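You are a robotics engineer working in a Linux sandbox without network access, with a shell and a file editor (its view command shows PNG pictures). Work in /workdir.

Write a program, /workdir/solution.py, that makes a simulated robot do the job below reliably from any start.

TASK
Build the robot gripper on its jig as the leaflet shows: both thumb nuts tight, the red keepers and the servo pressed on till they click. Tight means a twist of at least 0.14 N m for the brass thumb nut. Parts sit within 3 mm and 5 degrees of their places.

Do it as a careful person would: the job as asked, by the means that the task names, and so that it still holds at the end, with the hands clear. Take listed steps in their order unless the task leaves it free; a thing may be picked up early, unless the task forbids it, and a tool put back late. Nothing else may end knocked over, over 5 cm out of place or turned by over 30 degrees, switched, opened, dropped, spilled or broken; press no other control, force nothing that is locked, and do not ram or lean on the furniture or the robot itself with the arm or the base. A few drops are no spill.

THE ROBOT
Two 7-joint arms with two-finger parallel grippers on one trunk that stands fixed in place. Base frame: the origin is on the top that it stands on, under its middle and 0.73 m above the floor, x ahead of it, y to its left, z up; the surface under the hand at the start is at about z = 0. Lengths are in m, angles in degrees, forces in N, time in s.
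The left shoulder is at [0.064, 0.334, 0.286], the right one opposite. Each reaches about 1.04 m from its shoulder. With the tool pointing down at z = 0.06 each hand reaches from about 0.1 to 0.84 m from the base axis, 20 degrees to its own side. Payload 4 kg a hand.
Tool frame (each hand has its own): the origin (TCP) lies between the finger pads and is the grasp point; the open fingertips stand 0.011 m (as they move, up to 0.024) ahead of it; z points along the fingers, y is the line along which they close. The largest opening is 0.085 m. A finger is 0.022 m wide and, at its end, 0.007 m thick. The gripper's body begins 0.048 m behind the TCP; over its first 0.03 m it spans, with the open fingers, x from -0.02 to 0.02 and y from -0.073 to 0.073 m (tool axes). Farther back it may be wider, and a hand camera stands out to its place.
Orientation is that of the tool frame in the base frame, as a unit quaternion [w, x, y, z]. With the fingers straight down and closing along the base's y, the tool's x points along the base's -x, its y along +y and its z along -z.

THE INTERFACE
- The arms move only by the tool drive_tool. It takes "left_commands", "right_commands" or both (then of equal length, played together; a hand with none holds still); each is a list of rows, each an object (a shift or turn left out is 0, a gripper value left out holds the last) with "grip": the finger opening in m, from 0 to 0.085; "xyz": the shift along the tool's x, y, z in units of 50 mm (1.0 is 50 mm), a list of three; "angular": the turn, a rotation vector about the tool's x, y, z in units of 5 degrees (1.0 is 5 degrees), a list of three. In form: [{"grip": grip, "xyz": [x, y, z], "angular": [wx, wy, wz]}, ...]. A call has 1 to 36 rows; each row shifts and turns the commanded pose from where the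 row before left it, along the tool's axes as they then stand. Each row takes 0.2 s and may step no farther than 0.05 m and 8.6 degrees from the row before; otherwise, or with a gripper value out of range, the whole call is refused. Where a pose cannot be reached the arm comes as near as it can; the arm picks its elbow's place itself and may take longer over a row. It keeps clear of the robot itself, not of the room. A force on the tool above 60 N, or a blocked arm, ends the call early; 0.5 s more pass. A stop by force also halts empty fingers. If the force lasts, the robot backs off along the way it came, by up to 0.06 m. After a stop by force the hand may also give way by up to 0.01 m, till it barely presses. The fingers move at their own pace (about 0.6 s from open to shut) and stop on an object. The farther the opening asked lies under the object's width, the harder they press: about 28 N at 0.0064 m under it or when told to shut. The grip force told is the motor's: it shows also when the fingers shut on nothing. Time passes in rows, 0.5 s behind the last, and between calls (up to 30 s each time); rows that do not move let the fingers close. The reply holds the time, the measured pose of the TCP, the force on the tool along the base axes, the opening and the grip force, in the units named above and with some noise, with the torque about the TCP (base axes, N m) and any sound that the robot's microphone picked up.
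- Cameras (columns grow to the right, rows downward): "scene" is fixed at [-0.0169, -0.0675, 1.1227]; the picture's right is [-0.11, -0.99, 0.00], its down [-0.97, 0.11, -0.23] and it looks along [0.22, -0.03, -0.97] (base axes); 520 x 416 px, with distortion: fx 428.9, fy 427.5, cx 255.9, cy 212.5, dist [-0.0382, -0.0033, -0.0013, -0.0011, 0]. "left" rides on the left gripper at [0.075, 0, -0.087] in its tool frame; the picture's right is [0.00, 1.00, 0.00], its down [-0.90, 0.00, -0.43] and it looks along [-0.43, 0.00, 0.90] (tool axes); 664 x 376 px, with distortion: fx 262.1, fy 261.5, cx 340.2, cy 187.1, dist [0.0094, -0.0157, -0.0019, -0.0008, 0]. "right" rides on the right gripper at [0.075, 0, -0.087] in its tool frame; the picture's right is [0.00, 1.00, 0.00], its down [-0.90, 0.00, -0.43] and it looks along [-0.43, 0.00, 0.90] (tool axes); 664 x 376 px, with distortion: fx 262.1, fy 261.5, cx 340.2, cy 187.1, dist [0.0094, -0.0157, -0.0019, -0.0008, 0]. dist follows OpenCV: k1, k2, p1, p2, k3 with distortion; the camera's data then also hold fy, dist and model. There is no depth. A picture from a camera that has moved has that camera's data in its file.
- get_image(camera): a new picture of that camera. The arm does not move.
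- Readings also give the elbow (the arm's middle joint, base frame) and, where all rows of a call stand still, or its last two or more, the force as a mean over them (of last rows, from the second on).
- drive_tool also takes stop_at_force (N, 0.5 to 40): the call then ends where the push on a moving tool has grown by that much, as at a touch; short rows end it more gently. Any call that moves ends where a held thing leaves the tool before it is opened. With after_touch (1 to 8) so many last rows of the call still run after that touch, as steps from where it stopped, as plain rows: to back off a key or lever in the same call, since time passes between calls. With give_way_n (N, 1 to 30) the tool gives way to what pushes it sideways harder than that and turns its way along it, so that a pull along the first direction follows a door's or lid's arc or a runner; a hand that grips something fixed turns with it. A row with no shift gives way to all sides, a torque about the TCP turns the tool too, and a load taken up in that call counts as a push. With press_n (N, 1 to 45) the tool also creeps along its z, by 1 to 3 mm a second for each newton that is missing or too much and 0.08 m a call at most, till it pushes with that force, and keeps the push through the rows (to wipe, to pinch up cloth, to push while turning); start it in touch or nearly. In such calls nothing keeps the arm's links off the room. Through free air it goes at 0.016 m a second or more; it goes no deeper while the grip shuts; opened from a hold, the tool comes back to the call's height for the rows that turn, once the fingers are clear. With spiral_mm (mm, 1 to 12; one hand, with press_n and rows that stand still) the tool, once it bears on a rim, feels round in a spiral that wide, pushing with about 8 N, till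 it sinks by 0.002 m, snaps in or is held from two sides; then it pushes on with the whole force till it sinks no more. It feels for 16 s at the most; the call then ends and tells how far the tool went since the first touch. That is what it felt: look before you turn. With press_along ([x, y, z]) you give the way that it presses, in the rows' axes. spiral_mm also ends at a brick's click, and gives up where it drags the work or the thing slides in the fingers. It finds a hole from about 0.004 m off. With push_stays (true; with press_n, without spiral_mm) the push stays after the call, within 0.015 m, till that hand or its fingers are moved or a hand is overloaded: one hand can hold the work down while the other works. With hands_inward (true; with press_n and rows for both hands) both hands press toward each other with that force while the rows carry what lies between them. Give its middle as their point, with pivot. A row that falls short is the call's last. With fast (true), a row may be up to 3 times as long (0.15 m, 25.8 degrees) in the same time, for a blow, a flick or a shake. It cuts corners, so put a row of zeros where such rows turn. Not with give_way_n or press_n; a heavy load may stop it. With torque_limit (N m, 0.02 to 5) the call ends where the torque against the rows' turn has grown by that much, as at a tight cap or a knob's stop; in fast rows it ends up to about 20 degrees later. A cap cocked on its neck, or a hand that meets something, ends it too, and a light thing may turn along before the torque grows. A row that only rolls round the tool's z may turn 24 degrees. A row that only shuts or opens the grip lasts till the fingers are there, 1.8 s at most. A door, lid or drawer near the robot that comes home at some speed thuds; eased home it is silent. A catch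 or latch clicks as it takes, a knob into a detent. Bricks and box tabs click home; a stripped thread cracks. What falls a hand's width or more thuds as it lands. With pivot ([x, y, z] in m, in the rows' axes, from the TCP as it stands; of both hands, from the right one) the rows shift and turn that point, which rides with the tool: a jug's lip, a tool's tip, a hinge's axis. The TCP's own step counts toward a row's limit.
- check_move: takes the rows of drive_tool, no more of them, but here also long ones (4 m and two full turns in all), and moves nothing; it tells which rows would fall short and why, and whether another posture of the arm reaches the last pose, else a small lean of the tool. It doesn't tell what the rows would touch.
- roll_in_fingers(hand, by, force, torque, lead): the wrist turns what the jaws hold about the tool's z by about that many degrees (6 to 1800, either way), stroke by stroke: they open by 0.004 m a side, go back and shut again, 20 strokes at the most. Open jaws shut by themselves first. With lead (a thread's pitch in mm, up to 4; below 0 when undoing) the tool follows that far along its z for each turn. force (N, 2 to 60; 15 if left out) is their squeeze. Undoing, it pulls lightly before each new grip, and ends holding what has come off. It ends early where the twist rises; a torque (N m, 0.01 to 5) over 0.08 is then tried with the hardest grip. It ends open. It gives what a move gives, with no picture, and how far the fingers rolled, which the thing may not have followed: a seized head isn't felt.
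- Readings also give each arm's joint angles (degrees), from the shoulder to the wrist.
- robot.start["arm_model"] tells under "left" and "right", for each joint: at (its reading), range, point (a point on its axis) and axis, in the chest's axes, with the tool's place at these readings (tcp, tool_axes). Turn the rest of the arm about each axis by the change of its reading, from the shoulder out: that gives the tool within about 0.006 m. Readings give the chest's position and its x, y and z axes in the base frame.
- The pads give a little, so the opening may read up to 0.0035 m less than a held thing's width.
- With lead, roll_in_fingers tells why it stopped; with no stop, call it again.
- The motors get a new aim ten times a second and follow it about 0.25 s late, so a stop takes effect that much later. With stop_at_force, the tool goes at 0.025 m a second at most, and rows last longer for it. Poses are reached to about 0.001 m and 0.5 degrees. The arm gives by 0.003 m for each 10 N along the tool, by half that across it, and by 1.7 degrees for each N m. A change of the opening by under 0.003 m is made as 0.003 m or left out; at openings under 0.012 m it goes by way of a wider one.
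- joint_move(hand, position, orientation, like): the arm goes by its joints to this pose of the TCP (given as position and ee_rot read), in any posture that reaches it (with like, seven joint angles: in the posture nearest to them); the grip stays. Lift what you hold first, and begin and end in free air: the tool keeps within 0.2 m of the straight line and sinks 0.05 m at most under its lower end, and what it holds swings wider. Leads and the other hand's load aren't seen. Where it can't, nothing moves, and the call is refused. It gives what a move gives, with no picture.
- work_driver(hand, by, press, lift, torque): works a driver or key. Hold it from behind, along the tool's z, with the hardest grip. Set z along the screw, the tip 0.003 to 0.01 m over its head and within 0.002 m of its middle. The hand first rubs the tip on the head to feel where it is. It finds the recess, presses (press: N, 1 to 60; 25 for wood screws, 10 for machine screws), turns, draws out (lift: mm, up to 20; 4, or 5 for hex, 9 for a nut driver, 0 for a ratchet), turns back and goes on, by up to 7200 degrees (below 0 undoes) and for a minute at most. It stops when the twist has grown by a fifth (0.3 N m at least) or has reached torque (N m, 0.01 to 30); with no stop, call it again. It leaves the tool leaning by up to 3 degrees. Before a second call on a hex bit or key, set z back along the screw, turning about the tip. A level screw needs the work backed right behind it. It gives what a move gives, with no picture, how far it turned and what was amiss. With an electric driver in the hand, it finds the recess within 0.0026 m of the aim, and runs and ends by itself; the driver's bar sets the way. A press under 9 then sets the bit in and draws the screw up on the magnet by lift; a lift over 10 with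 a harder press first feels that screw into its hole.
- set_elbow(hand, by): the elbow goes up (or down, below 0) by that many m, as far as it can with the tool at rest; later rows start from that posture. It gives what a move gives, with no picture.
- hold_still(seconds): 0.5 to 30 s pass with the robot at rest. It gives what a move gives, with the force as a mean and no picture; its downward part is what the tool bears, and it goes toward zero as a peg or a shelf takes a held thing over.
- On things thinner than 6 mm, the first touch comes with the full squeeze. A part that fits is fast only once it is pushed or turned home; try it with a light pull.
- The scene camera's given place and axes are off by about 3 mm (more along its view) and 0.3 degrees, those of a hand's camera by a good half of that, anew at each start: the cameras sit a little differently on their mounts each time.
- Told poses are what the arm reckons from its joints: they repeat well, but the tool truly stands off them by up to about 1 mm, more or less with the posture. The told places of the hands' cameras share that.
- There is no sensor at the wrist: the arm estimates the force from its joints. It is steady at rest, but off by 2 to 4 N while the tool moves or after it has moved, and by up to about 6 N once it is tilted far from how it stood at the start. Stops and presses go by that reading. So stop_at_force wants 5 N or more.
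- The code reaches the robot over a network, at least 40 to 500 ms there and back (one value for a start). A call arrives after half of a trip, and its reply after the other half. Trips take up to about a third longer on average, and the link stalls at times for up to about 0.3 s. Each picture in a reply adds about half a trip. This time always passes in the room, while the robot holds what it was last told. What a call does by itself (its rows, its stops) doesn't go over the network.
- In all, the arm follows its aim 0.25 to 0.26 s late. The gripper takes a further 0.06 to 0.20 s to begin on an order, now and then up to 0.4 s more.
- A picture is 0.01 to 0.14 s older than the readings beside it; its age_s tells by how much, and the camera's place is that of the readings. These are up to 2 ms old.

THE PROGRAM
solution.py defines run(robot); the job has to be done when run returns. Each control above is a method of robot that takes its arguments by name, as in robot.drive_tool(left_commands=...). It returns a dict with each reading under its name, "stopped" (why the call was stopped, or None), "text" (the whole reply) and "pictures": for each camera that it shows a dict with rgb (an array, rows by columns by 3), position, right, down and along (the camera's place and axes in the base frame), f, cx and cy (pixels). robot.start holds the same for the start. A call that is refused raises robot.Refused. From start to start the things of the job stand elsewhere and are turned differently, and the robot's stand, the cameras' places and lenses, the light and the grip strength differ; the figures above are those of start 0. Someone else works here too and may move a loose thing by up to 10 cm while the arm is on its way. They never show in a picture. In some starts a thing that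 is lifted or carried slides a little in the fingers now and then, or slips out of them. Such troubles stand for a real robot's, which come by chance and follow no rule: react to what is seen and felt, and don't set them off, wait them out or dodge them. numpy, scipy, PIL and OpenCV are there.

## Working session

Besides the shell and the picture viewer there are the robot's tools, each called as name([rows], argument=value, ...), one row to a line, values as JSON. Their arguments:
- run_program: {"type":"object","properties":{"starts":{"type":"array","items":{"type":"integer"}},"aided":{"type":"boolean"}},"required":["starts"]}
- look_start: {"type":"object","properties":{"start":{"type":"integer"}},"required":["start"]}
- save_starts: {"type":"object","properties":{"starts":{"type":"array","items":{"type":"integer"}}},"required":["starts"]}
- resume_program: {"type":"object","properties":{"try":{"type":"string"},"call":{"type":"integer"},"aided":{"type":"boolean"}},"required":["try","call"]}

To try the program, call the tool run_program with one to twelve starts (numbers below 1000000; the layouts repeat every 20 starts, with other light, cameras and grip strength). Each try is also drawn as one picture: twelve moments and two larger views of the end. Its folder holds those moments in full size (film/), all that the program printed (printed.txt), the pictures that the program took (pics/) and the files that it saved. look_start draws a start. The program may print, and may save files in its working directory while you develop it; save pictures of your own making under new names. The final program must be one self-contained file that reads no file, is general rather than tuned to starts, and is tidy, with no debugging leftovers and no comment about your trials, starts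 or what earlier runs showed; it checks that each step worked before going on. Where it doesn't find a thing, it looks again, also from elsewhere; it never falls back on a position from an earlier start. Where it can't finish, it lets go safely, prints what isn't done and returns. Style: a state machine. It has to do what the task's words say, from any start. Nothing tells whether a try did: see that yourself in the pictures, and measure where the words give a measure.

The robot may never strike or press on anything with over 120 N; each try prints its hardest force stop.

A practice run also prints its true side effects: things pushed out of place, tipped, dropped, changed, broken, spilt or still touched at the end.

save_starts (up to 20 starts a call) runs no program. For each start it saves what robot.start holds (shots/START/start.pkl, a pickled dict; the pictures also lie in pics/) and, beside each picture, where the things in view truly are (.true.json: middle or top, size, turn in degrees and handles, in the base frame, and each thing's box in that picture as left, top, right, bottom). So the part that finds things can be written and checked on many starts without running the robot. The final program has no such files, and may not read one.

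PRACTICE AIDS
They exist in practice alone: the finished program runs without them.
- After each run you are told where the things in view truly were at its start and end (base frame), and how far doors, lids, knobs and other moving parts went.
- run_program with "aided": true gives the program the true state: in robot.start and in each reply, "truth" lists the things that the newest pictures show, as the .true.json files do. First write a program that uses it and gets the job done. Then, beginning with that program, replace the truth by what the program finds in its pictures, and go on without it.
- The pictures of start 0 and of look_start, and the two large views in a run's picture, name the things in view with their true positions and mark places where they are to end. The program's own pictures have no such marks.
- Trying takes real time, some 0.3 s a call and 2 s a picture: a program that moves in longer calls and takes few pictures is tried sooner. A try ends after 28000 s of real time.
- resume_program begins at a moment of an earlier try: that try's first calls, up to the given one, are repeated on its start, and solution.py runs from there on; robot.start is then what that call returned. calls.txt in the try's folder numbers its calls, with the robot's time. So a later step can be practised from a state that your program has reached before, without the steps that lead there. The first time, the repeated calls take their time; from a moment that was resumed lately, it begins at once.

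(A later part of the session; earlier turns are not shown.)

```bash
cd /workdir; cat src/a_geometry.py src/b_shapes.py src/c0_gripper.py
```

```text
"""Builds the robot gripper on its jig, step by step as the leaflet shows.

Lengths are in mm and angles in degrees; a pose is a 4 x 4 matrix in the base frame.
"""
import collections
import contextlib
import copy
import functools
import itertools

import cv2
import numpy as np
from scipy import ndimage
from scipy.optimize import least_squares
from scipy.spatial import cKDTree
from scipy.spatial.transform import Rotation

X, Y, Z = np.eye(3)


# ---------------------------------------------------------------- geometry

def unit(v):
    v = np.asarray(v, float)
    return v / np.maximum(np.linalg.norm(v, axis=-1, keepdims=True), 1e-9)


def turn(axis, degrees):
    return cv2.Rodrigues(unit(axis) * np.radians(degrees))[0]


def turn_vector(rot):
    return np.degrees(Rotation.from_matrix(rot).as_rotvec())


def turn_between(a, b):
    """The shortest rotation that takes direction a to direction b."""
    return turn(np.cross(a, b), angle(a, b))


def lying(up):
    """A rotation that makes this direction point upward."""
    return turn(X, 180) if up[2] < -0.999 else turn_between(up, Z)


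def angle(a, b):
    return float(np.degrees(np.arccos(np.clip(unit(a) @ unit(b), -1, 1))))


def bearing(v):
    return float(np.degrees(np.arctan2(v[1], v[0])))


def wrap(degrees):
    return (degrees + 180) % 360 - 180


def pose(position=(0, 0, 0), rot=None):
    result = np.eye(4)
    result[:3, 3] = position
    if rot is not None:
        result[:3, :3] = rot
    return result


def flat_pose(x, y, z, yaw):
    return pose((x, y, z), turn(Z, yaw))


def inverse(frame):
    return pose(-frame[:3, :3].T @ frame[:3, 3], frame[:3, :3].T)


def apply(frame, points):
    return np.asarray(points, float) @ frame[:3, :3].T + frame[:3, 3]


def shifted(frame, by):
    return pose(frame[:3, 3] + by, frame[:3, :3])


def turned(frame, rot, about):
    return pose(about + rot @ (frame[:3, 3] - about), rot @ frame[:3, :3])


def gap(a, b, point=(0, 0, 0)):
    """How far apart two poses put a point, and by what angle they differ."""
    return (float(np.linalg.norm(apply(a, point) - apply(b, point))),
            float(np.linalg.norm(turn_vector(a[:3, :3].T @ b[:3, :3]))))


def blend(a, b, share):
    vector = turn_vector(a[:3, :3].T @ b[:3, :3])
    return pose(a[:3, 3] + share * (b[:3, 3] - a[:3, 3]),
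                a[:3, :3] @ turn(vector, share * np.linalg.norm(vector)))


def tool_down(yaw):
    """Fingers straight down, with the hand camera looking toward that bearing."""
    return turn(Z, yaw) @ np.diag([-1.0, 1.0, -1.0])


# ---------------------------------------------------------------- solid models

def arc(x, y, radius, first, last, count):
    angles = np.radians(np.linspace(first, last, count))
    return [(x + radius * np.cos(a), y + radius * np.sin(a)) for a in angles]


def circle(x, y, radius):
    count = 16 if radius < 5 else 32
    return arc(x, y, radius, 0, 360 - 360 / count, count)


def rectangle(x0, x1, y0, y1):
    return [(x0, y0), (x1, y0), (x1, y1), (x0, y1)]


def stadium(x0, x1, radius):
    return arc(x1, 0, radius, -90, 90, 11) + arc(x0, 0, radius, 90, 270, 11)


def mirrored(outline):
    return [(x, -y) for x, y in reversed(outline)]


def symmetric(half):
    return mirrored(half) + list(half)


def thinned(points, spacing):
    return points[np.unique(np.round(points / spacing), axis=0, return_index=True)[1]]


def ray_span(origins, rays, low, high):
    """Where rays enter and leave a box, as distances from their origins."""
    rays = np.where(np.abs(rays) < 1e-9, 1e-9, rays)
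    a, b = (low - origins) / rays, (high - origins) / rays
    return np.maximum(np.minimum(a, b).max(-1), 0), np.maximum(a, b).min(-1)


class Solid:
    """An outline drawn up from z0 to z1. Its top may be shrunk; with z0 == z1 it is paint."""
    CELLS = 4

    def __init__(self, outline, z0, z1, tint, holes=(), shrink=1.0, frame=None, line=False):
        self.rings = [self.wound(outline, 1)] + [self.wound(hole, -1) for hole in holes]
        self.z0, self.z1, self.tint, self.shrink, self.line = z0, z1, tint, shrink, line
        self.frame = np.eye(4) if frame is None else frame
        self.middle = self.rings[0].mean(0)
        self.corner = self.rings[0].min(0) - 1
        size = np.ceil((self.rings[0].max(0) + 1 - self.corner) * self.CELLS).astype(int)
        self.mask = np.zeros(size[::-1], np.uint8)
        cells = [np.round((ring - self.corner) * self.CELLS).astype(np.int32) for ring in self.rings]
        cv2.fillPoly(self.mask, cells, 1)

    @staticmethod
    def wound(outline, sense):
        ring = np.array(outline, float)
        return ring if cv2.contourArea(ring.astype(np.float32), True) * sense > 0 else ring[::-1]

    def moved(self, frame):
        other = copy.copy(self)
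        other.frame = frame @ self.frame
        return other

    def contains(self, points):
        local = apply(inverse(self.frame), points)
        inside = (local[:, 2] > self.z0) & (local[:, 2] < self.z1)
        local = local[inside]
        scale = 1 + (self.shrink - 1) * (local[:, 2:] - self.z0) / max(self.z1 - self.z0, 1e-9)
        inside[inside] = self.covers(self.middle + (local[:, :2] - self.middle) / scale)
        return inside

    def covers(self, xy):
        cell = np.round((xy - self.corner) * self.CELLS).astype(int)
        cell = np.clip(cell, 0, np.array(self.mask.shape[::-1]) - 1)
        return self.mask[cell[:, 1], cell[:, 0]] > 0

    def walls(self, ring):
        low = np.column_stack([ring, np.full(len(ring), self.z0)])
        high = np.column_stack([self.middle + (ring - self.middle) * self.shrink,
                                np.full(len(ring), self.z1 + 1e-3)])
        return low, high, unit(np.cross(np.roll(low, -1, 0) - low, high - low))

    def edges(self):
        """Each edge as its two ends and the normals of the two faces that meet there."""
        found = []
        for ring in self.rings:
            low, high, side = self.walls(ring)
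            for i in range(len(ring)):
                j = (i + 1) % len(ring)
                found.append((high[i], high[j], Z, side[i]))
                if self.z1 > self.z0:
                    found.append((low[j], low[i], -Z, side[i]))
                    if np.cross(side[i - 1], side[i])[2] > 0:
                        found.append((low[i], high[i], side[i - 1], side[i]))
        found = np.array(found) @ self.frame[:3, :3].T
        found[:, :2] += self.frame[:3, 3]
        return found

    def surface(self, spacing):
        """Points spread evenly over the faces, with their normals."""
        first, last = self.rings[0].min(0), self.rings[0].max(0)
        grid = np.mgrid[first[0] + spacing / 2:last[0]:spacing, first[1] + spacing / 2:last[1]:spacing]
        grid = grid.reshape(2, -1).T
        grid = grid[self.covers(grid)]
        top = self.middle + (grid - self.middle) * self.shrink
        points = [np.insert(top, 2, self.z1, 1), np.insert(grid, 2, self.z0, 1)]
        normals = [np.tile(Z, (len(grid), 1)), np.tile(-Z, (len(grid), 1))]
        low, high, side = self.walls(self.rings[0])
        lengths = np.linalg.norm(np.roll(low, -1, 0) - low, axis=1)
        place = np.interp(np.arange(spacing / 2, lengths.sum(), spacing),
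                          np.append(0, lengths.cumsum()), np.arange(len(low) + 1))
        i, share = place.astype(int) % len(low), (place % 1)[:, None]
        layers = max(1, round((self.z1 - self.z0) / spacing))
        for rise in (np.arange(layers) + 0.5) / layers:
            level = low + rise * (high - low)
            points.append(level[i] * (1 - share) + level[(i + 1) % len(low)] * share)
            normals.append(side[i])
        return apply(self.frame, np.vstack(points)), np.vstack(normals) @ self.frame[:3, :3].T


class Shape:
    """A union of solids, sampled along its edges and over its faces."""

    def __init__(self, solids, cell=0.5, spacing=1.5):
        self.solids, self.cell, self.spacing = solids, cell, spacing
        self.edges = np.vstack([solid.edges() for solid in solids])
        self.corners = self.edges[:, 0]
        self.low, self.high = self.corners.min(0), self.corners.max(0)
        self.centre = (self.low + self.high) / 2
        self.radius = np.linalg.norm(self.corners - self.centre, axis=1).max()
        self.fill_voxels()
        self.sample_edges()
        self.sample_faces()

    def fill_voxels(self):
        self.origin = self.low - self.cell
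        self.voxels = np.zeros(np.ceil((self.high - self.low) / self.cell).astype(int) + 3, bool)
        for solid in self.solids:
            ends = (solid.edges()[:, 0] - self.origin) / self.cell
            block = tuple(slice(int(a), int(b) + 1) for a, b in zip(ends.min(0), ends.max(0)))
            cells = np.mgrid[block]
            points = self.origin + (cells.reshape(3, -1).T + 0.5) * self.cell
            self.voxels[block] |= solid.contains(points).reshape(cells.shape[1:])

    def sample_edges(self):
        owner = np.concatenate([[i] * len(solid.edges()) for i, solid in enumerate(self.solids)])
        spans = self.edges[:, 1] - self.edges[:, 0]
        lengths = np.linalg.norm(spans, axis=1)
        counts = np.ceil(lengths / self.spacing).astype(int)
        edge = np.repeat(np.arange(len(counts)), counts)
        share = np.concatenate([(np.arange(n) + 0.5) / max(n, 1) for n in counts])
        points = self.edges[edge, 0] + share[:, None] * spans[edge]
        first, second = self.edges[edge, 2], self.edges[edge, 3]
        paint = np.array([solid.z0 == solid.z1 for solid in self.solids])[owner[edge]]
        buried = self.contains(points + 0.4 * unit(first + second))
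        flush = self.contains(points + 0.4 * second - 0.2 * first)
        joint = self.contains(points + 0.2 * first - 0.5 * second) & (np.sum(first * second, 1) < 0.3)
        keep = np.flatnonzero(paint | ~(buried | flush | joint))
        keep = np.random.default_rng(0).permutation(keep)
        self.edge, self.share = edge[keep], share[keep]
        self.points, self.first, self.second = points[keep], first[keep], second[keep]
        self.steps = spans[self.edge] / counts[self.edge, None]
        self.paint = paint[keep]
        self.sharp = np.sum(self.first * self.second, 1) < 0.8
        self.line = np.array([solid.line for solid in self.solids])[owner[self.edge]]
        self.tint = np.array([TINTS.index(solid.tint) for solid in self.solids])[owner[self.edge]]

    def sample_faces(self):
        faces = [(*solid.surface(self.spacing), solid.tint) for solid in self.solids if solid.z1 > solid.z0]
        points, normals = np.vstack([face[0] for face in faces]), np.vstack([face[1] for face in faces])
        tints = np.concatenate([[TINTS.index(tint)] * len(spots) for spots, _, tint in faces]).astype(int)
        for solid in self.solids:
            if solid.z1 == solid.z0 and not solid.line:
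                local = apply(inverse(solid.frame), points)
                tints[solid.covers(local[:, :2]) & (np.abs(local[:, 2] - solid.z1) < 0.01)] = TINTS.index(solid.tint)
        keep = np.random.default_rng(0).permutation(np.flatnonzero(~self.contains(points + 0.3 * normals)))
        self.face_points, self.face_normals, self.face_tint = points[keep], normals[keep], tints[keep]
        self.cloud = np.vstack([thinned(self.face_points, 3.5), thinned(self.points[self.sharp & ~self.paint], 1.5)])

    def contains(self, points):
        return np.any([solid.contains(points) for solid in self.solids], axis=0)

    def hides(self, points, eye):
        """Which points this shape hides from the eye (all in the shape's own frame)."""
        rays = unit(eye - points)
        enter, leave = ray_span(points, rays, self.low, self.high)
        hidden = enter < leave
        if hidden.any():
            way = enter[hidden, None] + (leave - enter)[hidden, None] * np.linspace(0.04, 1, 24)
            probes = points[hidden, None] + way[..., None] * rays[hidden, None]
            cells = ((probes - self.origin) / self.cell).astype(int)
            hidden[hidden] = self.voxels[cells[..., 0], cells[..., 1], cells[..., 2]].any(1)
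        return hidden


# ---------------------------------------------------------------- the robot's hand

TINTS = ("green", "red", "orange", "yellow", "brass", "blue", "white", "bright", "black", "grey", "metal")
CAMERA_PLACE = np.array([75.0, 0.0, -87.0])
WIDEST = 85.0
FINGER_BOXES = 9


def fingertip(opening):
    """How far the fingertips stand ahead of the TCP: they swing on links as the jaws close."""
    return float(np.sqrt(57.5 ** 2 - (opening / 2 - 5.5) ** 2) - 33)


def gripper_boxes(opening, closing_to=None):
    """The hand as boxes in the tool frame; with `closing_to`, the fingers sweep to that opening."""
    outer = opening / 2
    inner = outer if closing_to is None else closing_to / 2
    tip = fingertip(2 * inner)
    finger = [((-11, inner, tip - 7), (11, outer + 7, tip)),
              ((-11.5, inner, tip - 38), (11.5, outer + 12.5, tip - 6)),
              ((-15, inner - 3, tip - 56), (15, outer + 32, tip - 36)),
              ((-20, inner - 5, -98), (20, 63 + outer / 4, tip - 50))]
    boxes = []
    for low, high in finger:
        boxes += [(low, high), ((low[0], -high[1], low[2]), (high[0], -low[1], high[2]))]
    boxes += [((-20, -40, -98), (20, 40, -48)), ((-40, -40, -330), (40, 40, -98)),
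              ((38, -16, -125), (101, 16, -79)), ((-58, -18, -119), (-28, 18, -79)),
              ((30, -48, -166), (82, 48, -139))]
    return np.array(boxes, float)


def box_corners(boxes):
    return np.where(np.array(list(itertools.product((0, 1), repeat=3))), boxes[:, 1:], boxes[:, :1])


def padded(boxes, margin):
    """The hand's boxes with a margin round them, a wider one behind the fingers."""
    margins = np.full((len(boxes), 1, 3), float(margin))
    margins[6:] += 3
    margins[:4, :, 2] *= 0.75
    return boxes + margins * [[-1], [1]]


def headroom(tool, boxes, cloud):
    """How far the boxes can go on along the tool's z before they meet the cloud or the table."""
    room = apply(tool, box_corners(boxes))[..., 2].min() / max(-tool[2, 2], 0.05)
    x, y, z = apply(inverse(tool), cloud).T
    low, high = boxes[:, 0].min(0), boxes[:, 1].max(0)
    near = (x > low[0]) & (x < high[0]) & (y > low[1]) & (y < high[1]) & (z > low[2])
    x, y, z = x[near], y[near], z[near]
    for low, high in boxes:
        room = min(room, z[(x > low[0]) & (x < high[0]) & (y > low[1]) & (y < high[1])].min(initial=1e9) - high[2])
    return room
```

```bash
cd /workdir; cat src/c1_parts.py src/c2_kinds.py
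```

```text
# ---------------------------------------------------------------- the kit
# The jig's frame lies in the middle of its top, with x toward the fingers and y toward the yellow dot.

SEATED = 2.4
PIN, BORE = 2.95, 3.25
CRANK, CRANK_YAW = 48.0, 55.0
PIN_SPAN, FINGER_YAW = 28.86, 14.04
PALM_X, FINGER_X, FINGER_Y = -10.0, 39.53, 55.32
STUDS = ((-60, 0), (-14, 0))
PALM_HOLES = ((-36, 19), (38, -20))
FINGER_HOLES = ((14.43, 0), (60.05, 2.35))


def bores(places, radius=BORE):
    return [circle(x, y, radius) for x, y in places]


def pins(places, z0, z1, chamfer):
    return [solid for x, y in places for solid in (
        Solid(circle(x, y, PIN), z0, z1 - chamfer, "grey"),
        Solid(circle(x, y, PIN), z1 - chamfer, z1, "grey", shrink=0.68))]


def sided(outline, side):
    """An outline of the blue side (-1), mirrored for the yellow side (+1)."""
    return mirrored(outline) if side > 0 else list(outline)


def finger_seat(side):
    return flat_pose(FINGER_X, side * FINGER_Y, 0, -side * FINGER_YAW)


def jig_solids():
    finger_line = arc(39.8, -55.4, 10.65, 104.5, 284.5, 11) + [
        (70.8, -58.6), (97.6, -49.4), (133.6, -34.6), (133.6, -24.5), (92.7, -24.5), (93.2, -28.4), (65.4, -38.1)]
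    palm_line = symmetric([(-83.65, 19.15), (-54.5, 29.65), (36.6, 29.65), (63.5, 12.9)])
    solids = [Solid(rectangle(-144, 144, -77, 77), -8, 0, "grey"), Solid(palm_line, 0, 0, "grey", line=True),
              Solid(rectangle(-132.2, -116.5, -7.7, 7.7), 0, 5.2, "grey")]
    places = [(x + PALM_X, y) for x, y in PALM_HOLES]
    for side, tint in ((-1, "blue"), (1, "yellow")):
        solids += [Solid(sided(finger_line, side), 0, 0, "grey", line=True),
                   Solid(circle(104.05, side * 60.2, 5.3), 0, 0, tint)]
        places += [apply(finger_seat(side), (x, y, 0))[:2] for x, y in sided(FINGER_HOLES, side)]
    return solids + pins(places, 0, 7.9, 2.6)


def tray_solids():
    """The two trays that are screwed down beside the jig."""
    return [Solid(rectangle(x - 140, x + 140, -83, 173), -8, -4, "grey") for x in (-320, 320)]


def rest_solids():
    """The raised rests on the trays, one for each part."""
    def at(x, y, outline):
        return np.add(outline, (x, y))

    gear = arc(0, 0, 11.5, 23, 337, 15) + arc(48, 0, 4.5, -90, 90, 5)
    rests = [at(-265, -40, symmetric([(-70, 16.5), (-44, 26), (45, 26), (70, 11)])),
             [(-335, 40), (-274, 40), (-254, 30), (-229, 30), (-195, 45), (-195, 59), (-229, 81), (-255, 81),
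              (-274, 64), (-335, 64)],
             rectangle(-280, -208, 118, 138),
             [(-404, -73), (-390, -73), (-388, -6), (-383, -4), (-391, 28), (-395, 28), (-402, -5)],
             [(-397, 62), (-383, 62), (-385, 130), (-392, 163), (-396, 163), (-404, 131), (-399, 129)],
             at(216, 45, gear), at(216, -45, gear), circle(215, 125, 7), circle(275, 125, 7),
             rectangle(367, 383, 77, 101), rectangle(367, 383, 108, 113),
             at(345, 0, stadium(-24, 24, 4.2)), at(345, -50, stadium(-24, 24, 4.2)),
             at(425, 0, stadium(-14.5, 14.5, 5.5)), at(425, -50, stadium(-14.5, 14.5, 5.5))]
    return [Solid(rest, -4, 4, "grey") for rest in rests]


def leaflet_solids():
    """A board on a stand; its frame lies in the middle of its front edge, with x toward its back."""
    return [Solid([(0, 0), (193, 0), (150, 265), (0, 6)], -210, 210, "white", frame=pose(rot=turn(X, 90)))]


def palm_solids():
    plate = symmetric([(-72, 18), (-44, 28), (46, 28), (72, 12)])
    return ([Solid(plate, 0, 12, "white", bores(PALM_HOLES)), Solid(circle(65.5, 0, 4.55), 12, 21.4, "white")]
            + pins(STUDS, 12, 42, 1.6) + pins(((22, 16), (22, -16), (50, 9), (50, -9)), 12, 26.5, 2))


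def finger_solids(side, tint):
    def along_pad(outline):
        return sided([turn(Z, -FINGER_YAW)[:2, :2] @ point for point in outline], side)

    body = arc(0, 0, 9.05, 90, 270, 11) + [(29.5, -9.05), (59.3, -6.5), (95.55, -1.2), (97.4, 6.15),
                                           (60.25, 15.45), (60.45, 11.9), (28.2, 9.05)]
    return [Solid(sided(body, side), 0, 12, "white", bores(sided(FINGER_HOLES, side))),
            Solid(sided(circle(45.7, 0.8, 3.55), side), 12, 12, tint),
            Solid(along_pad(rectangle(62.15, 93, 23.4, 29.6)), 12, 24, "white"),
            Solid(along_pad(rectangle(62.7, 92, 29.6, 33.6)), 1, 23, "orange"),
            *pins(((0, 0), (PIN_SPAN, 0)), 12, 29.2, 1.4)]


def gear_solids(teeth, first, tint, hub):
    def polar(radius, degrees):
        return arc(0, 0, radius, degrees, degrees, 1)

    last = first + 22.5 * (teeth - 1)
    outline = arc(CRANK, 0, 6.5, -90, 90, 11) + arc(0, 0, 13.5, 28.8, first - 7.5, 14)[:-1]
    for middle in np.linspace(first, last, teeth):
        outline += (polar(13.5, middle - 7.5) + polar(17.8, middle - 2.2)
                    + polar(17.8, middle + 2.2) + polar(13.5, middle + 7.5))
    outline += arc(0, 0, 13.5, last + 7.5, 331.2, 14)[1:]
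    solids = [Solid(outline, 0, 9, tint, bores(((0, 0), (CRANK, 0))))]
    return solids + [Solid(circle(0, 0, 5), 9, 16, tint, bores([(0, 0)]))] * hub


def bar_solids(span, radius, tint):
    return [Solid(stadium(-span / 2, span / 2, radius), 0, 9, tint, bores(((-span / 2, 0), (span / 2, 0))))]


def stub_solids():
    corners = ((-5.5, 9.5, 0), (-75.3, 9.5, 90), (-75.3, -9.5, 180), (-5.5, -9.5, 270))
    bar = [point for x, y, first in corners for point in arc(x, y, 2.5, first, first + 90, 4)]
    return [Solid(bar, 0, 9.5, "metal", bores(STUDS, 3.35)),
            Solid(circle(0, 0, 11), -125, -75, "metal", frame=pose((0, 0, 4.75), turn(Y, 90))),
            Solid(circle(-83, 0, 2.8), 15.4, 16.25, "black"), Solid(circle(-92, 0, 2.8), 15.4, 16.25, "black")]


def cover_solids():
    plate = [(-72, -14), (-10, -14), (10, -24), (36, -24), (72, -8), (72, 8), (36, 30.8), (10, 30.8),
             (-10, 14), (-72, 14)]
    holes = bores(STUDS + ((22, -16), (50, 9), (50, -9)), 3.45) + [circle(22, 16, 6.3)]
    pocket = ((8.65, 11.5, -14.5, 26.5), (32.5, 35.35, -14.5, 26.5), (11.5, 32.5, 26.5, 29.35),
              (11.5, 17.2, -17.35, -14.5), (26.8, 32.5, -17.35, -14.5))
    return [Solid(plate, 0, 8, "white", holes)] + [Solid(rectangle(*wall), 8, 15.5, "white") for wall in pocket]


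def nut_solids():
    return [Solid(circle(0, 0, 10.1), 3.2, 14, "brass", bores([(0, 0)], 3.6)),
            Solid(circle(0, 0, 7), 0, 3.2, "brass", bores([(0, 0)], 3.6))]


def servo_solids():
    body = rectangle(-20, 20, -10, 10)
    return [Solid(body, 0, 17, "black"), Solid(body, 17, 28, "blue"), Solid(body, 28, 36, "black"),
            Solid(rectangle(-13.35, 13.35, -5.9, 5.9), 36, 36, "white"),
            Solid(rectangle(-26.5, 26.5, -9, 9), 7.8, 10.2, "black"),
            Solid(circle(10, 0, 2.65), -3, 0, "brass"), Solid(rectangle(-23.1, -20, -4, 4), 28, 33, "metal")]


class Kind:
    """A sort of part: its shape, the marks that give it away, and how it may lie and be held.

    A mark is the colour of a patch and its radius.
    A grip is a point, the line along which the jaws close there, and a cost. A likeness is a turn
    that leaves the shape as it is. `entry` is how far above its seat the part first meets a pin,
    and `standing` how far above it the part comes to rest before it is pressed or screwed home.
    """

    def __init__(self, name, solids, marks, grips, entry, likenesses=(), fixing="set"):
        self.name, self.shape, self.grips, self.entry, self.fixing = name, Shape(solids), grips, entry, fixing
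        self.marks = {TINTS.index(tint): radius for tint, radius in marks.items()}
        self.round, self.standing = fixing == "screw", {"set": 0.0, "press": 1.5, "screw": 6.0}[fixing]
        self.likenesses = [np.eye(4)] + [turned(np.eye(4), rot, self.shape.centre) for rot in likenesses]
        self.ups = [Z, Y] if len(likenesses) == 3 else [Z, Y, -Z] if self.round else [Z, Y, -Y, -Z]
        self.lean = bearing((self.shape.high - self.shape.low)[::-1]) / 2

    def righted(self, frame):
        """Of the poses that look like this one, the most upright."""
        return max((frame @ likeness for likeness in self.likenesses[:2]), key=lambda other: round(other[2, 2], 3))

    def tilt(self, frame):
        return angle(self.righted(frame)[:3, 2], Z)


def across(y, z, places, yaw=90, cost=0.0):
    """Grips along a part; the farther from the first place, the dearer."""
    return [(np.array([x, y, z], float), turn(Z, yaw) @ X, cost + abs(x - places[0]) / 8) for x in places]


def flatwise(y, z, places):
    """Grips on the top and the underside, for a part that lies on its side."""
    return [(point, Z, cost) for point, _, cost in across(y, z, places, cost=6)]


def leaflet_steps():
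    """The parts in the order of the leaflet, each with its seat in the jig's frame."""
    flips = [turn(axis, 180) for axis in (X, Y, Z)]
    palm = Kind("palm plate", palm_solids(), {"bright": 78, "white": 78}, across(0, 6, (0, -15, 15, -30, 30)), 8)
    link = Kind("orange link", bar_solids(CRANK, 6.25, "orange"), {"orange": 32},
                across(0, 4.5, (0, -7, 7, -14, 14, -21, 21, -28, 28)) + across(0, 4.5, [0], 0, 6)
                + flatwise(0, 4.5, (0, -15, 15)), 17.5, flips)
    keeper = Kind("red keeper", bar_solids(PIN_SPAN, 7.5, "red"), {"red": 25},
                  across(0, 4.5, (0, -6, 6, -12, 12, -18, 18)) + across(0, 4.5, [0], 0, 6)
                  + flatwise(0, 4.5, (0, -12, 12)), 8.5, flips, "press")
    stub = Kind("wrist stub", stub_solids(), {"white": 45, "metal": 64}, across(0, 4.75, (-48, -37, -60, -25, -104)), 30)
    cover = Kind("cover plate", cover_solids(), {"bright": 78, "white": 78},
                 across(0, 4, (-24, -37, -50)) + across(3.4, 4, [23], cost=2), 20.5)
    nut = Kind("thumb nut", nut_solids(), {"brass": 15},
               [across(0, 8.5, [0], yaw)[0] for yaw in range(0, 180, 15)] + flatwise(0, 7, [0]),
               12.5, [turn(Z, yaw) for yaw in range(15, 360, 15)], "screw")
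    servo = Kind("servo", servo_solids(), {"black": 32, "blue": 20, "white": 15},
                 across(0, 26, (0, -8, 8)) + across(0, 25, [0], 0, 6) + flatwise(0, 18, [-6]), 7.5, fixing="press")
    fingers, gears = {}, {}
    for side, tint, teeth, first in ((-1, "blue", 6, 88.85), (1, "yellow", 5, 170)):
        grips = (across(-1.3 * side, 6, [43], 90 - 5 * side) + across(0, 6, [17], cost=3)
                 + across(0, 21, [PIN_SPAN / 2], 0, 8) + flatwise(-1.3 * side, 6, [47]))
        fingers[side] = Kind(f"{tint}-dot finger", finger_solids(side, tint), {"bright": 56, "white": 56}, grips, 8)
        gears[side] = Kind(f"{tint} gear arm", gear_solids(teeth, first, tint, side > 0), {tint: 40},
                           across(0, 4.5, (27, 33, 40, 48)), 17.5)
    return ([(palm, flat_pose(PALM_X, 0, 0, 0))]
            + [(fingers[side], finger_seat(side)) for side in (-1, 1)]
            + [(link, flat_pose(PALM_X + 50, 9 * side, 12, side * CRANK_YAW) @ pose((CRANK / 2, 0, 0)))
               for side in (-1, 1)]
            + [(gears[side], flat_pose(PALM_X + 22, 16 * side, 12, side * CRANK_YAW)) for side in (-1, 1)]
            + [(stub, flat_pose(PALM_X, 0, 12, 0))]
            + [(keeper, finger_seat(side) @ pose((PIN_SPAN / 2, 0, 21))) for side in (-1, 1)]
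            + [(cover, flat_pose(PALM_X, 0, 21.5, 0))]
            + [(nut, flat_pose(PALM_X + x, y, 29.5, 0)) for x, y in STUDS]
            + [(servo, flat_pose(PALM_X + 22, 6, 29.5, 90))])


class Body:
    """A thing in the room, with its pose where that is known."""

    def __init__(self, shape, frame=None):
        self.shape, self.pose = shape, frame

    @property
    def cloud(self):
        return apply(self.pose, self.shape.cloud)

    @property
    def centre(self):
        return apply(self.pose, self.shape.centre)


class Part(Body):
    """A part of the kit: `mounted` on its pins, `driven` home by a click or a twist, `fixed` once that is seen."""

    def __init__(self, kind, seat):
        super().__init__(kind.shape)
        self.kind, self.seat, self.last_seen = kind, seat, None
        self.mounted = self.driven = self.fixed = False

    def lose(self):
        self.last_seen, self.pose = self.centre, None

    def rise_over(self, seat):
        """How high the part stands over a seat; infinite unless it is in line with it."""
        if self.pose is None:
            return np.inf
        offset = self.centre - apply(seat, self.shape.centre)
        twists = [gap(self.pose @ likeness, seat)[1] for likeness in self.kind.likenesses]
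        twist = self.kind.tilt(self.pose) if self.kind.round else min(twists)
        return offset[2] if np.hypot(*offset[:2]) < 3 and twist < 5 else np.inf
```

```bash
cd /workdir; cat src/d_vision.py
```

```text
# ---------------------------------------------------------------- pictures

SLANTS = 6


def ramp(value, zero, one):
    return np.clip((value - zero) / (one - zero), 0, 1)


def camera_pose(picture):
    axes = np.column_stack([picture["right"], picture["down"], picture["along"]])
    return pose(1000 * np.asarray(picture["position"]), Rotation.from_matrix(axes).as_matrix())


class View:
    """A picture from a hand camera, with the maps that models are matched against."""

    def __init__(self, picture, hand):
        self.hand, self.tool, self.boxes = hand, hand.tool, gripper_boxes(hand.opening)[:FINGER_BOXES]
        self.told = camera_pose(picture)
        self.focal = np.array([picture["f"], picture.get("fy", picture["f"])])
        self.middle = np.array([picture["cx"], picture["cy"]])
        self.distortion = np.asarray(picture.get("dist", np.zeros(5)), float)
        self.rgb = np.asarray(picture["rgb"], np.float32)
        self.size = np.array(self.rgb.shape[1::-1])
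        smooth = cv2.GaussianBlur(self.rgb, (0, 0), 0.6)
        self.slope_x = cv2.Scharr(smooth, -1, 1, 0) / 32
        self.slope_y = cv2.Scharr(smooth, -1, 0, 1) / 32
        self.grey = smooth.mean(2)
        self.grain = float(np.median(np.linalg.norm(self.slope_x, axis=2)))
        self.tints = self.classify(smooth)
        self.open, self.maps = self.beside(apply(self.tool, box_corners(self.boxes[:6]))), None

    @property
    def eye(self):
        return self.told @ self.hand.camera_error

    @staticmethod
    def classify(rgb):
        """How well each pixel suits each of TINTS; the green table gives the level of the light."""
        hue, saturation, value = cv2.split(cv2.cvtColor(rgb / 255, cv2.COLOR_RGB2HSV))

        def band(middle, half, least):
            return (ramp(np.abs(wrap(hue - middle)), half + 5, half)
                    * ramp(saturation, least - 0.1, least) * ramp(value * saturation, 0.03, 0.07))

        green = band(140, 40, 0.18)
        level = value / (np.median(value[green > 0.5]) if (green > 0.5).mean() > 0.01 else np.median(value))
        plain = ramp(saturation, 0.3, 0.22) * (1 - green)
        maps = {"green": green, "red": band(0, 13, 0.35), "orange": band(27, 10, 0.45),
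                "yellow": band(53, 9, 0.45), "brass": band(42, 11, 0.3), "blue": band(215, 20, 0.38),
                "white": plain * np.maximum(ramp(level, 1.1, 1.4), ramp(value, 0.75, 0.85)),
                "bright": plain * np.maximum(ramp(level, 1.5, 1.7), ramp(value, 0.8, 0.9)),
                "black": ramp(level, 0.85, 0.55) * (1 - green), "grey": plain, "metal": plain}
        return np.array([maps[tint] for tint in TINTS], np.float32)

    def beside(self, hulls):
        """The pixels that none of these sets of points covers."""
        mask = np.ones(self.grey.shape, np.uint8)
        for points in hulls:
            cv2.fillConvexPoly(mask, cv2.convexHull(np.round(self.project(points)).astype(np.int32)), 0)
        mask[[0, -1]] = mask[:, [0, -1]] = 0
        return mask > 0

    def search_maps(self):
        """The tints, and for each of SLANTS directions how near a pixel is to such an edge."""
        if self.maps is None:
            width = 1 + 2 * round(1.6 * self.focal[0] / self.eye[2, 3])
            layers = list(self.tints)
            for slant in np.arange(SLANTS) * np.pi / SLANTS:
                cos, sin = float(np.cos(slant)), float(np.sin(slant))
                slope = np.linalg.norm(self.slope_x * cos + self.slope_y * sin, axis=2)
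                skew = np.linalg.norm(self.slope_x * sin - self.slope_y * cos, axis=2)
                strength = np.maximum(slope - 1.5 * skew - 1.5 * self.grain, 0) / (self.grey + 40)
                near = cv2.dilate(strength / (strength + 0.04), np.ones((width, width)))
                layers.append(cv2.blur(near, (width, width)))
            self.maps = (255 * np.where(self.open, layers, 0.35)).astype(np.uint8)
        return self.maps

    def scale_at(self, point):
        """Pixels for each mm."""
        return self.focal[0] / max(apply(inverse(self.eye), point)[2], 30)

    def project(self, points):
        local = apply(inverse(self.eye), points)
        depth = np.maximum(local[..., 2], 1)
        x, y = np.clip(local[..., 0] / depth, -1.6, 1.6), np.clip(local[..., 1] / depth, -1, 1)
        k1, k2, p1, p2, k3 = self.distortion
        r = x * x + y * y
        gain = 1 + r * (k1 + r * (k2 + r * k3))
        bent = np.stack([x * gain + 2 * p1 * x * y + p2 * (r + 2 * x * x),
                         y * gain + 2 * p2 * x * y + p1 * (r + 2 * y * y)], -1)
        return bent * self.focal + self.middle

    def on_level(self, pixels, height):
        """Where the rays through these pixels meet a level plane."""
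        flat = (np.asarray(pixels, float).reshape(-1, 1, 2) - self.middle) / self.focal
        flat = cv2.undistortPoints(flat, np.eye(3), self.distortion)[:, 0]
        eye = self.eye
        rays = np.insert(flat, 2, 1, 1) @ eye[:3, :3].T
        return eye[:3, 3] + rays * (height - eye[2, 3]) / np.minimum(rays[:, 2:], -1e-3)

    def shows(self, points, others=(), border=3):
        """Which points lie in the picture with neither the gripper nor other bodies before them."""
        pixels, eye = self.project(points), self.eye[:3, 3]
        seen = np.all((pixels > border) & (pixels < self.size - 1 - border), axis=1)
        to_tool = inverse(self.tool)
        local = apply(to_tool, points)[:, None]
        enter, leave = ray_span(local, unit(apply(to_tool, eye) - local), self.boxes[:, 0], self.boxes[:, 1])
        seen &= ~(leave > enter).any(1)
        for body in others:
            back = inverse(body.pose)
            seen[seen] = ~body.shape.hides(apply(back, points[seen]), apply(back, eye))
        return seen

    def tint_at(self, tint, pixels):
        cell = np.clip(np.round(pixels).astype(int), 0, self.size - 1)
        return self.tints[tint, cell[..., 1], cell[..., 0]]


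class Outline:
    """The edge samples of a shape that one view shows, with their places in the picture."""

    def __init__(self, shape, frame, view, others=(), most=400):
        eye = apply(inverse(frame), view.eye[:3, 3])
        rays = unit(eye - shape.points)
        first, second = np.einsum("ij,ij->i", shape.first, rays), np.einsum("ij,ij->i", shape.second, rays)
        second[shape.paint] = -1
        contour = (first > 0) != (second > 0)
        chosen = np.flatnonzero(contour | (shape.sharp & (first > 0.08) & (second > 0.08)))
        thinning = max(1.0, len(chosen) / most)
        chosen = chosen[:most]
        lifted = shape.points[chosen] + 1.4 * shape.cell * unit(shape.first[chosen] + shape.second[chosen])
        free = ~shape.hides(lifted, eye)
        seen = view.shows(apply(frame, lifted[free]), others)
        self.view, self.in_sight = view, seen.mean() if len(seen) else 0.0
        self.index = chosen = chosen[free][seen]
        self.points = apply(frame, shape.points[chosen])
        self.pixels = view.project(self.points)
        along = view.project(self.points + shape.steps[chosen] @ frame[:3, :3].T) - self.pixels
        self.length = np.linalg.norm(along, axis=1) * thinning
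        self.outward = unit(along)[:, ::-1] * [-1, 1] * np.where(first[chosen] > 0, 1, -1)[:, None]
        self.contour, self.line, self.tint = contour[chosen], shape.line[chosen], shape.tint[chosen]

    def match(self, reach):
        """For each sample, the offset to the likeliest edge across it and how clear that edge is."""
        view, step = self.view, 0.5 if reach < 5 else 1.0
        offsets = np.arange(-np.ceil(reach) - step, np.ceil(reach) + 1.5 * step, step)
        across = self.outward[:, None].astype(np.float32)
        probes = (self.pixels[:, None] + offsets[:, None] * across).astype(np.float32)

        def read(image, shift=0.0):
            return cv2.remap(image, probes + float(shift) * across, None, cv2.INTER_CUBIC,
                             borderMode=cv2.BORDER_REPLICATE)

        gx, gy, grey = read(view.slope_x), read(view.slope_y), read(view.grey)
        slope = np.linalg.norm(gx * across[..., :1] + gy * across[..., 1:], axis=2)
        skew = np.linalg.norm(gx * across[..., 1:] - gy * across[..., :1], axis=2)
        if self.line.any():
            width = max(1.5, 1.2 * view.focal[0] / np.linalg.norm(self.points.mean(0) - view.eye[:3, 3]))
            ridge = (read(view.grey, width / 3) + read(view.grey, -width / 3) + grey) / 3 \
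                - (read(view.grey, width) + read(view.grey, -width)) / 2
            slope[self.line] = ridge[self.line]
        strength = np.maximum(slope - skew - 1.5 * view.grain, 0) / (grey + 40)
        clarity = strength / (strength + 0.025)
        inner = view.tint_at(self.tint[:, None], probes - 1.5 * across)
        outer = view.tint_at(self.tint[:, None], probes + 2.0 * across)
        likely = np.where(self.contour[:, None], (0.5 + 0.5 * inner) * (1 - 0.4 * outer),
                          0.5 + 0.25 * (inner + outer))
        likely = np.where(self.line[:, None], 1, likely) * strength / (strength + 0.06)
        peak = (slope[:, 1:-1] >= slope[:, :-2]) & (slope[:, 1:-1] > slope[:, 2:])
        merit = peak * (likely * np.exp(-1.2 * (offsets / reach) ** 2))[:, 1:-1]
        rows, best = np.arange(len(merit)), merit.argmax(1) + 1
        before, top, after = slope[rows, best - 1], slope[rows, best], slope[rows, best + 1]
        fine = np.clip((after - before) / np.maximum(2 * (2 * top - before - after), 1e-6), -0.5, 0.5)
        return offsets[best] + step * fine, clarity[rows, best] * (merit.max(1) > 0)

    def jacobian(self, about):
        """Pixels moved outward for a shift (mm) and a turn (degrees) of the body about a point."""
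        eye = self.view.eye
        local = apply(inverse(eye), self.points)
        gain = self.outward * self.view.focal / local[:, 2:]
        push = np.insert(gain, 2, -np.sum(gain * local[:, :2], 1) / local[:, 2], 1) @ eye[:3, :3].T
        return np.hstack([push, np.radians(np.cross(self.points - about, push))])


class Fit:
    """The pose of a shape refined on the edges in some views, and how well it explains them.

    `slack` tells how far the first guess may be off: mm along, then degrees about, the given axes.
    Each picture may be shifted by a pixel or so, since the arm stands a little off its told pose.
    """

    def __init__(self, shape, guess, views, others=(), slack=(20, 20, 20, 30, 30, 30), axes=None,
                 reaches=(7, 5, 3, 2, 1.5), most=400):
        self.shape, self.pose, self.views, self.others = shape, guess, views, others
        self.shifts = np.zeros((len(views), 2))
        axes = np.kron(np.eye(2), np.eye(3) if axes is None else axes)
        prior = np.eye(6 + self.shifts.size) * (1.0 if len(views) > 1 else 1e4)
        prior[:6, :6] = self.certainty = axes @ np.diag(1 / np.square(slack, dtype=float)) @ axes.T
        for reach in reaches:
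            self.improve(guess, prior, reach, most)
        self.judge(most)

    def outlines(self, most):
        for i, view in enumerate(self.views):
            outline = Outline(self.shape, self.pose, view, self.others, most)
            outline.pixels += self.shifts[i]
            if len(outline.points) > 5:
                yield i, outline

    def improve(self, guess, prior, reach, most):
        centre, rows = apply(self.pose, self.shape.centre), []
        for i, outline in self.outlines(most):
            offset, clarity = outline.match(reach)
            rows.append(np.column_stack([offset, clarity ** 2 * outline.length / reach ** 2, outline.jacobian(centre),
                                         np.kron(np.eye(len(self.views))[i], outline.outward)]))
        if not rows:
            return
        rows = np.vstack(rows)
        offset, weight, jacobian = rows[:, 0], rows[:, 1], rows[:, 2:]
        drift = np.concatenate([centre - apply(guess, self.shape.centre),
                                turn_vector(self.pose[:3, :3] @ guess[:3, :3].T), self.shifts.ravel()])
        change = np.zeros(len(drift))
        for width in reach * np.array([1, 0.6, 0.4, 0.3, 0.3]):
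            robust = weight / (1 + ((offset - jacobian @ change) / width) ** 2) ** 2
            doubt = np.linalg.inv(jacobian.T @ (robust[:, None] * jacobian) + prior)
            change = doubt @ (jacobian.T @ (robust * offset) - prior @ drift)
        self.certainty = np.linalg.inv(doubt[:6, :6])
        self.shifts += change[6:].reshape(-1, 2)
        self.pose = shifted(turned(self.pose, turn(change[3:6], np.linalg.norm(change[3:6])), centre), change[:3])

    def judge(self, most):
        """Sets the share of the edges that are found, and of the faces that have the right colour."""
        found, expected, suited, area, self.in_sight = 0.0, 1e-9, 0.0, 1e-9, 0.0
        for i, outline in self.outlines(most):
            offset, clarity = outline.match(2)
            weight = outline.length * np.where(outline.contour, 1, 0.4)
            found += np.sum(weight * clarity * np.exp(-(offset / 1.2) ** 2))
            expected += weight.sum()
            self.in_sight = max(self.in_sight, outline.in_sight)
            pixels, tints, sizes = visible_faces(self.shape, self.pose, outline.view, self.others, most)
            suited += sizes @ outline.view.tint_at(tints, pixels + self.shifts[i])
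            area += sizes.sum()
        self.edges, self.colour = found / expected, suited / area
        self.score = self.edges * (0.4 + 0.6 * self.colour)
        self.evidence = self.score * (expected / max(len(self.views), 1)) ** 0.45


def visible_faces(shape, frame, view, others, most):
    """Pixels on the faces that a view shows, with their tints and the area that each stands for."""
    eye = apply(inverse(frame), view.eye[:3, 3])
    points, normals, tints = shape.face_points[:most], shape.face_normals[:most], shape.face_tint[:most]
    facing = np.einsum("ij,ij->i", normals, unit(eye - points))
    shaded = (tints == TINTS.index("white")) & (normals @ frame[2, :3] < 0.5)
    chosen = np.flatnonzero((facing > 0.1) & ~shaded)
    lifted = points[chosen] + 1.4 * shape.cell * normals[chosen]
    chosen = chosen[~shape.hides(lifted, eye) & view.shows(apply(frame, lifted), others)]
    area = shape.spacing ** 2 * len(shape.face_points) / len(points)
    return view.project(apply(frame, points[chosen])), tints[chosen], facing[chosen] * area
```

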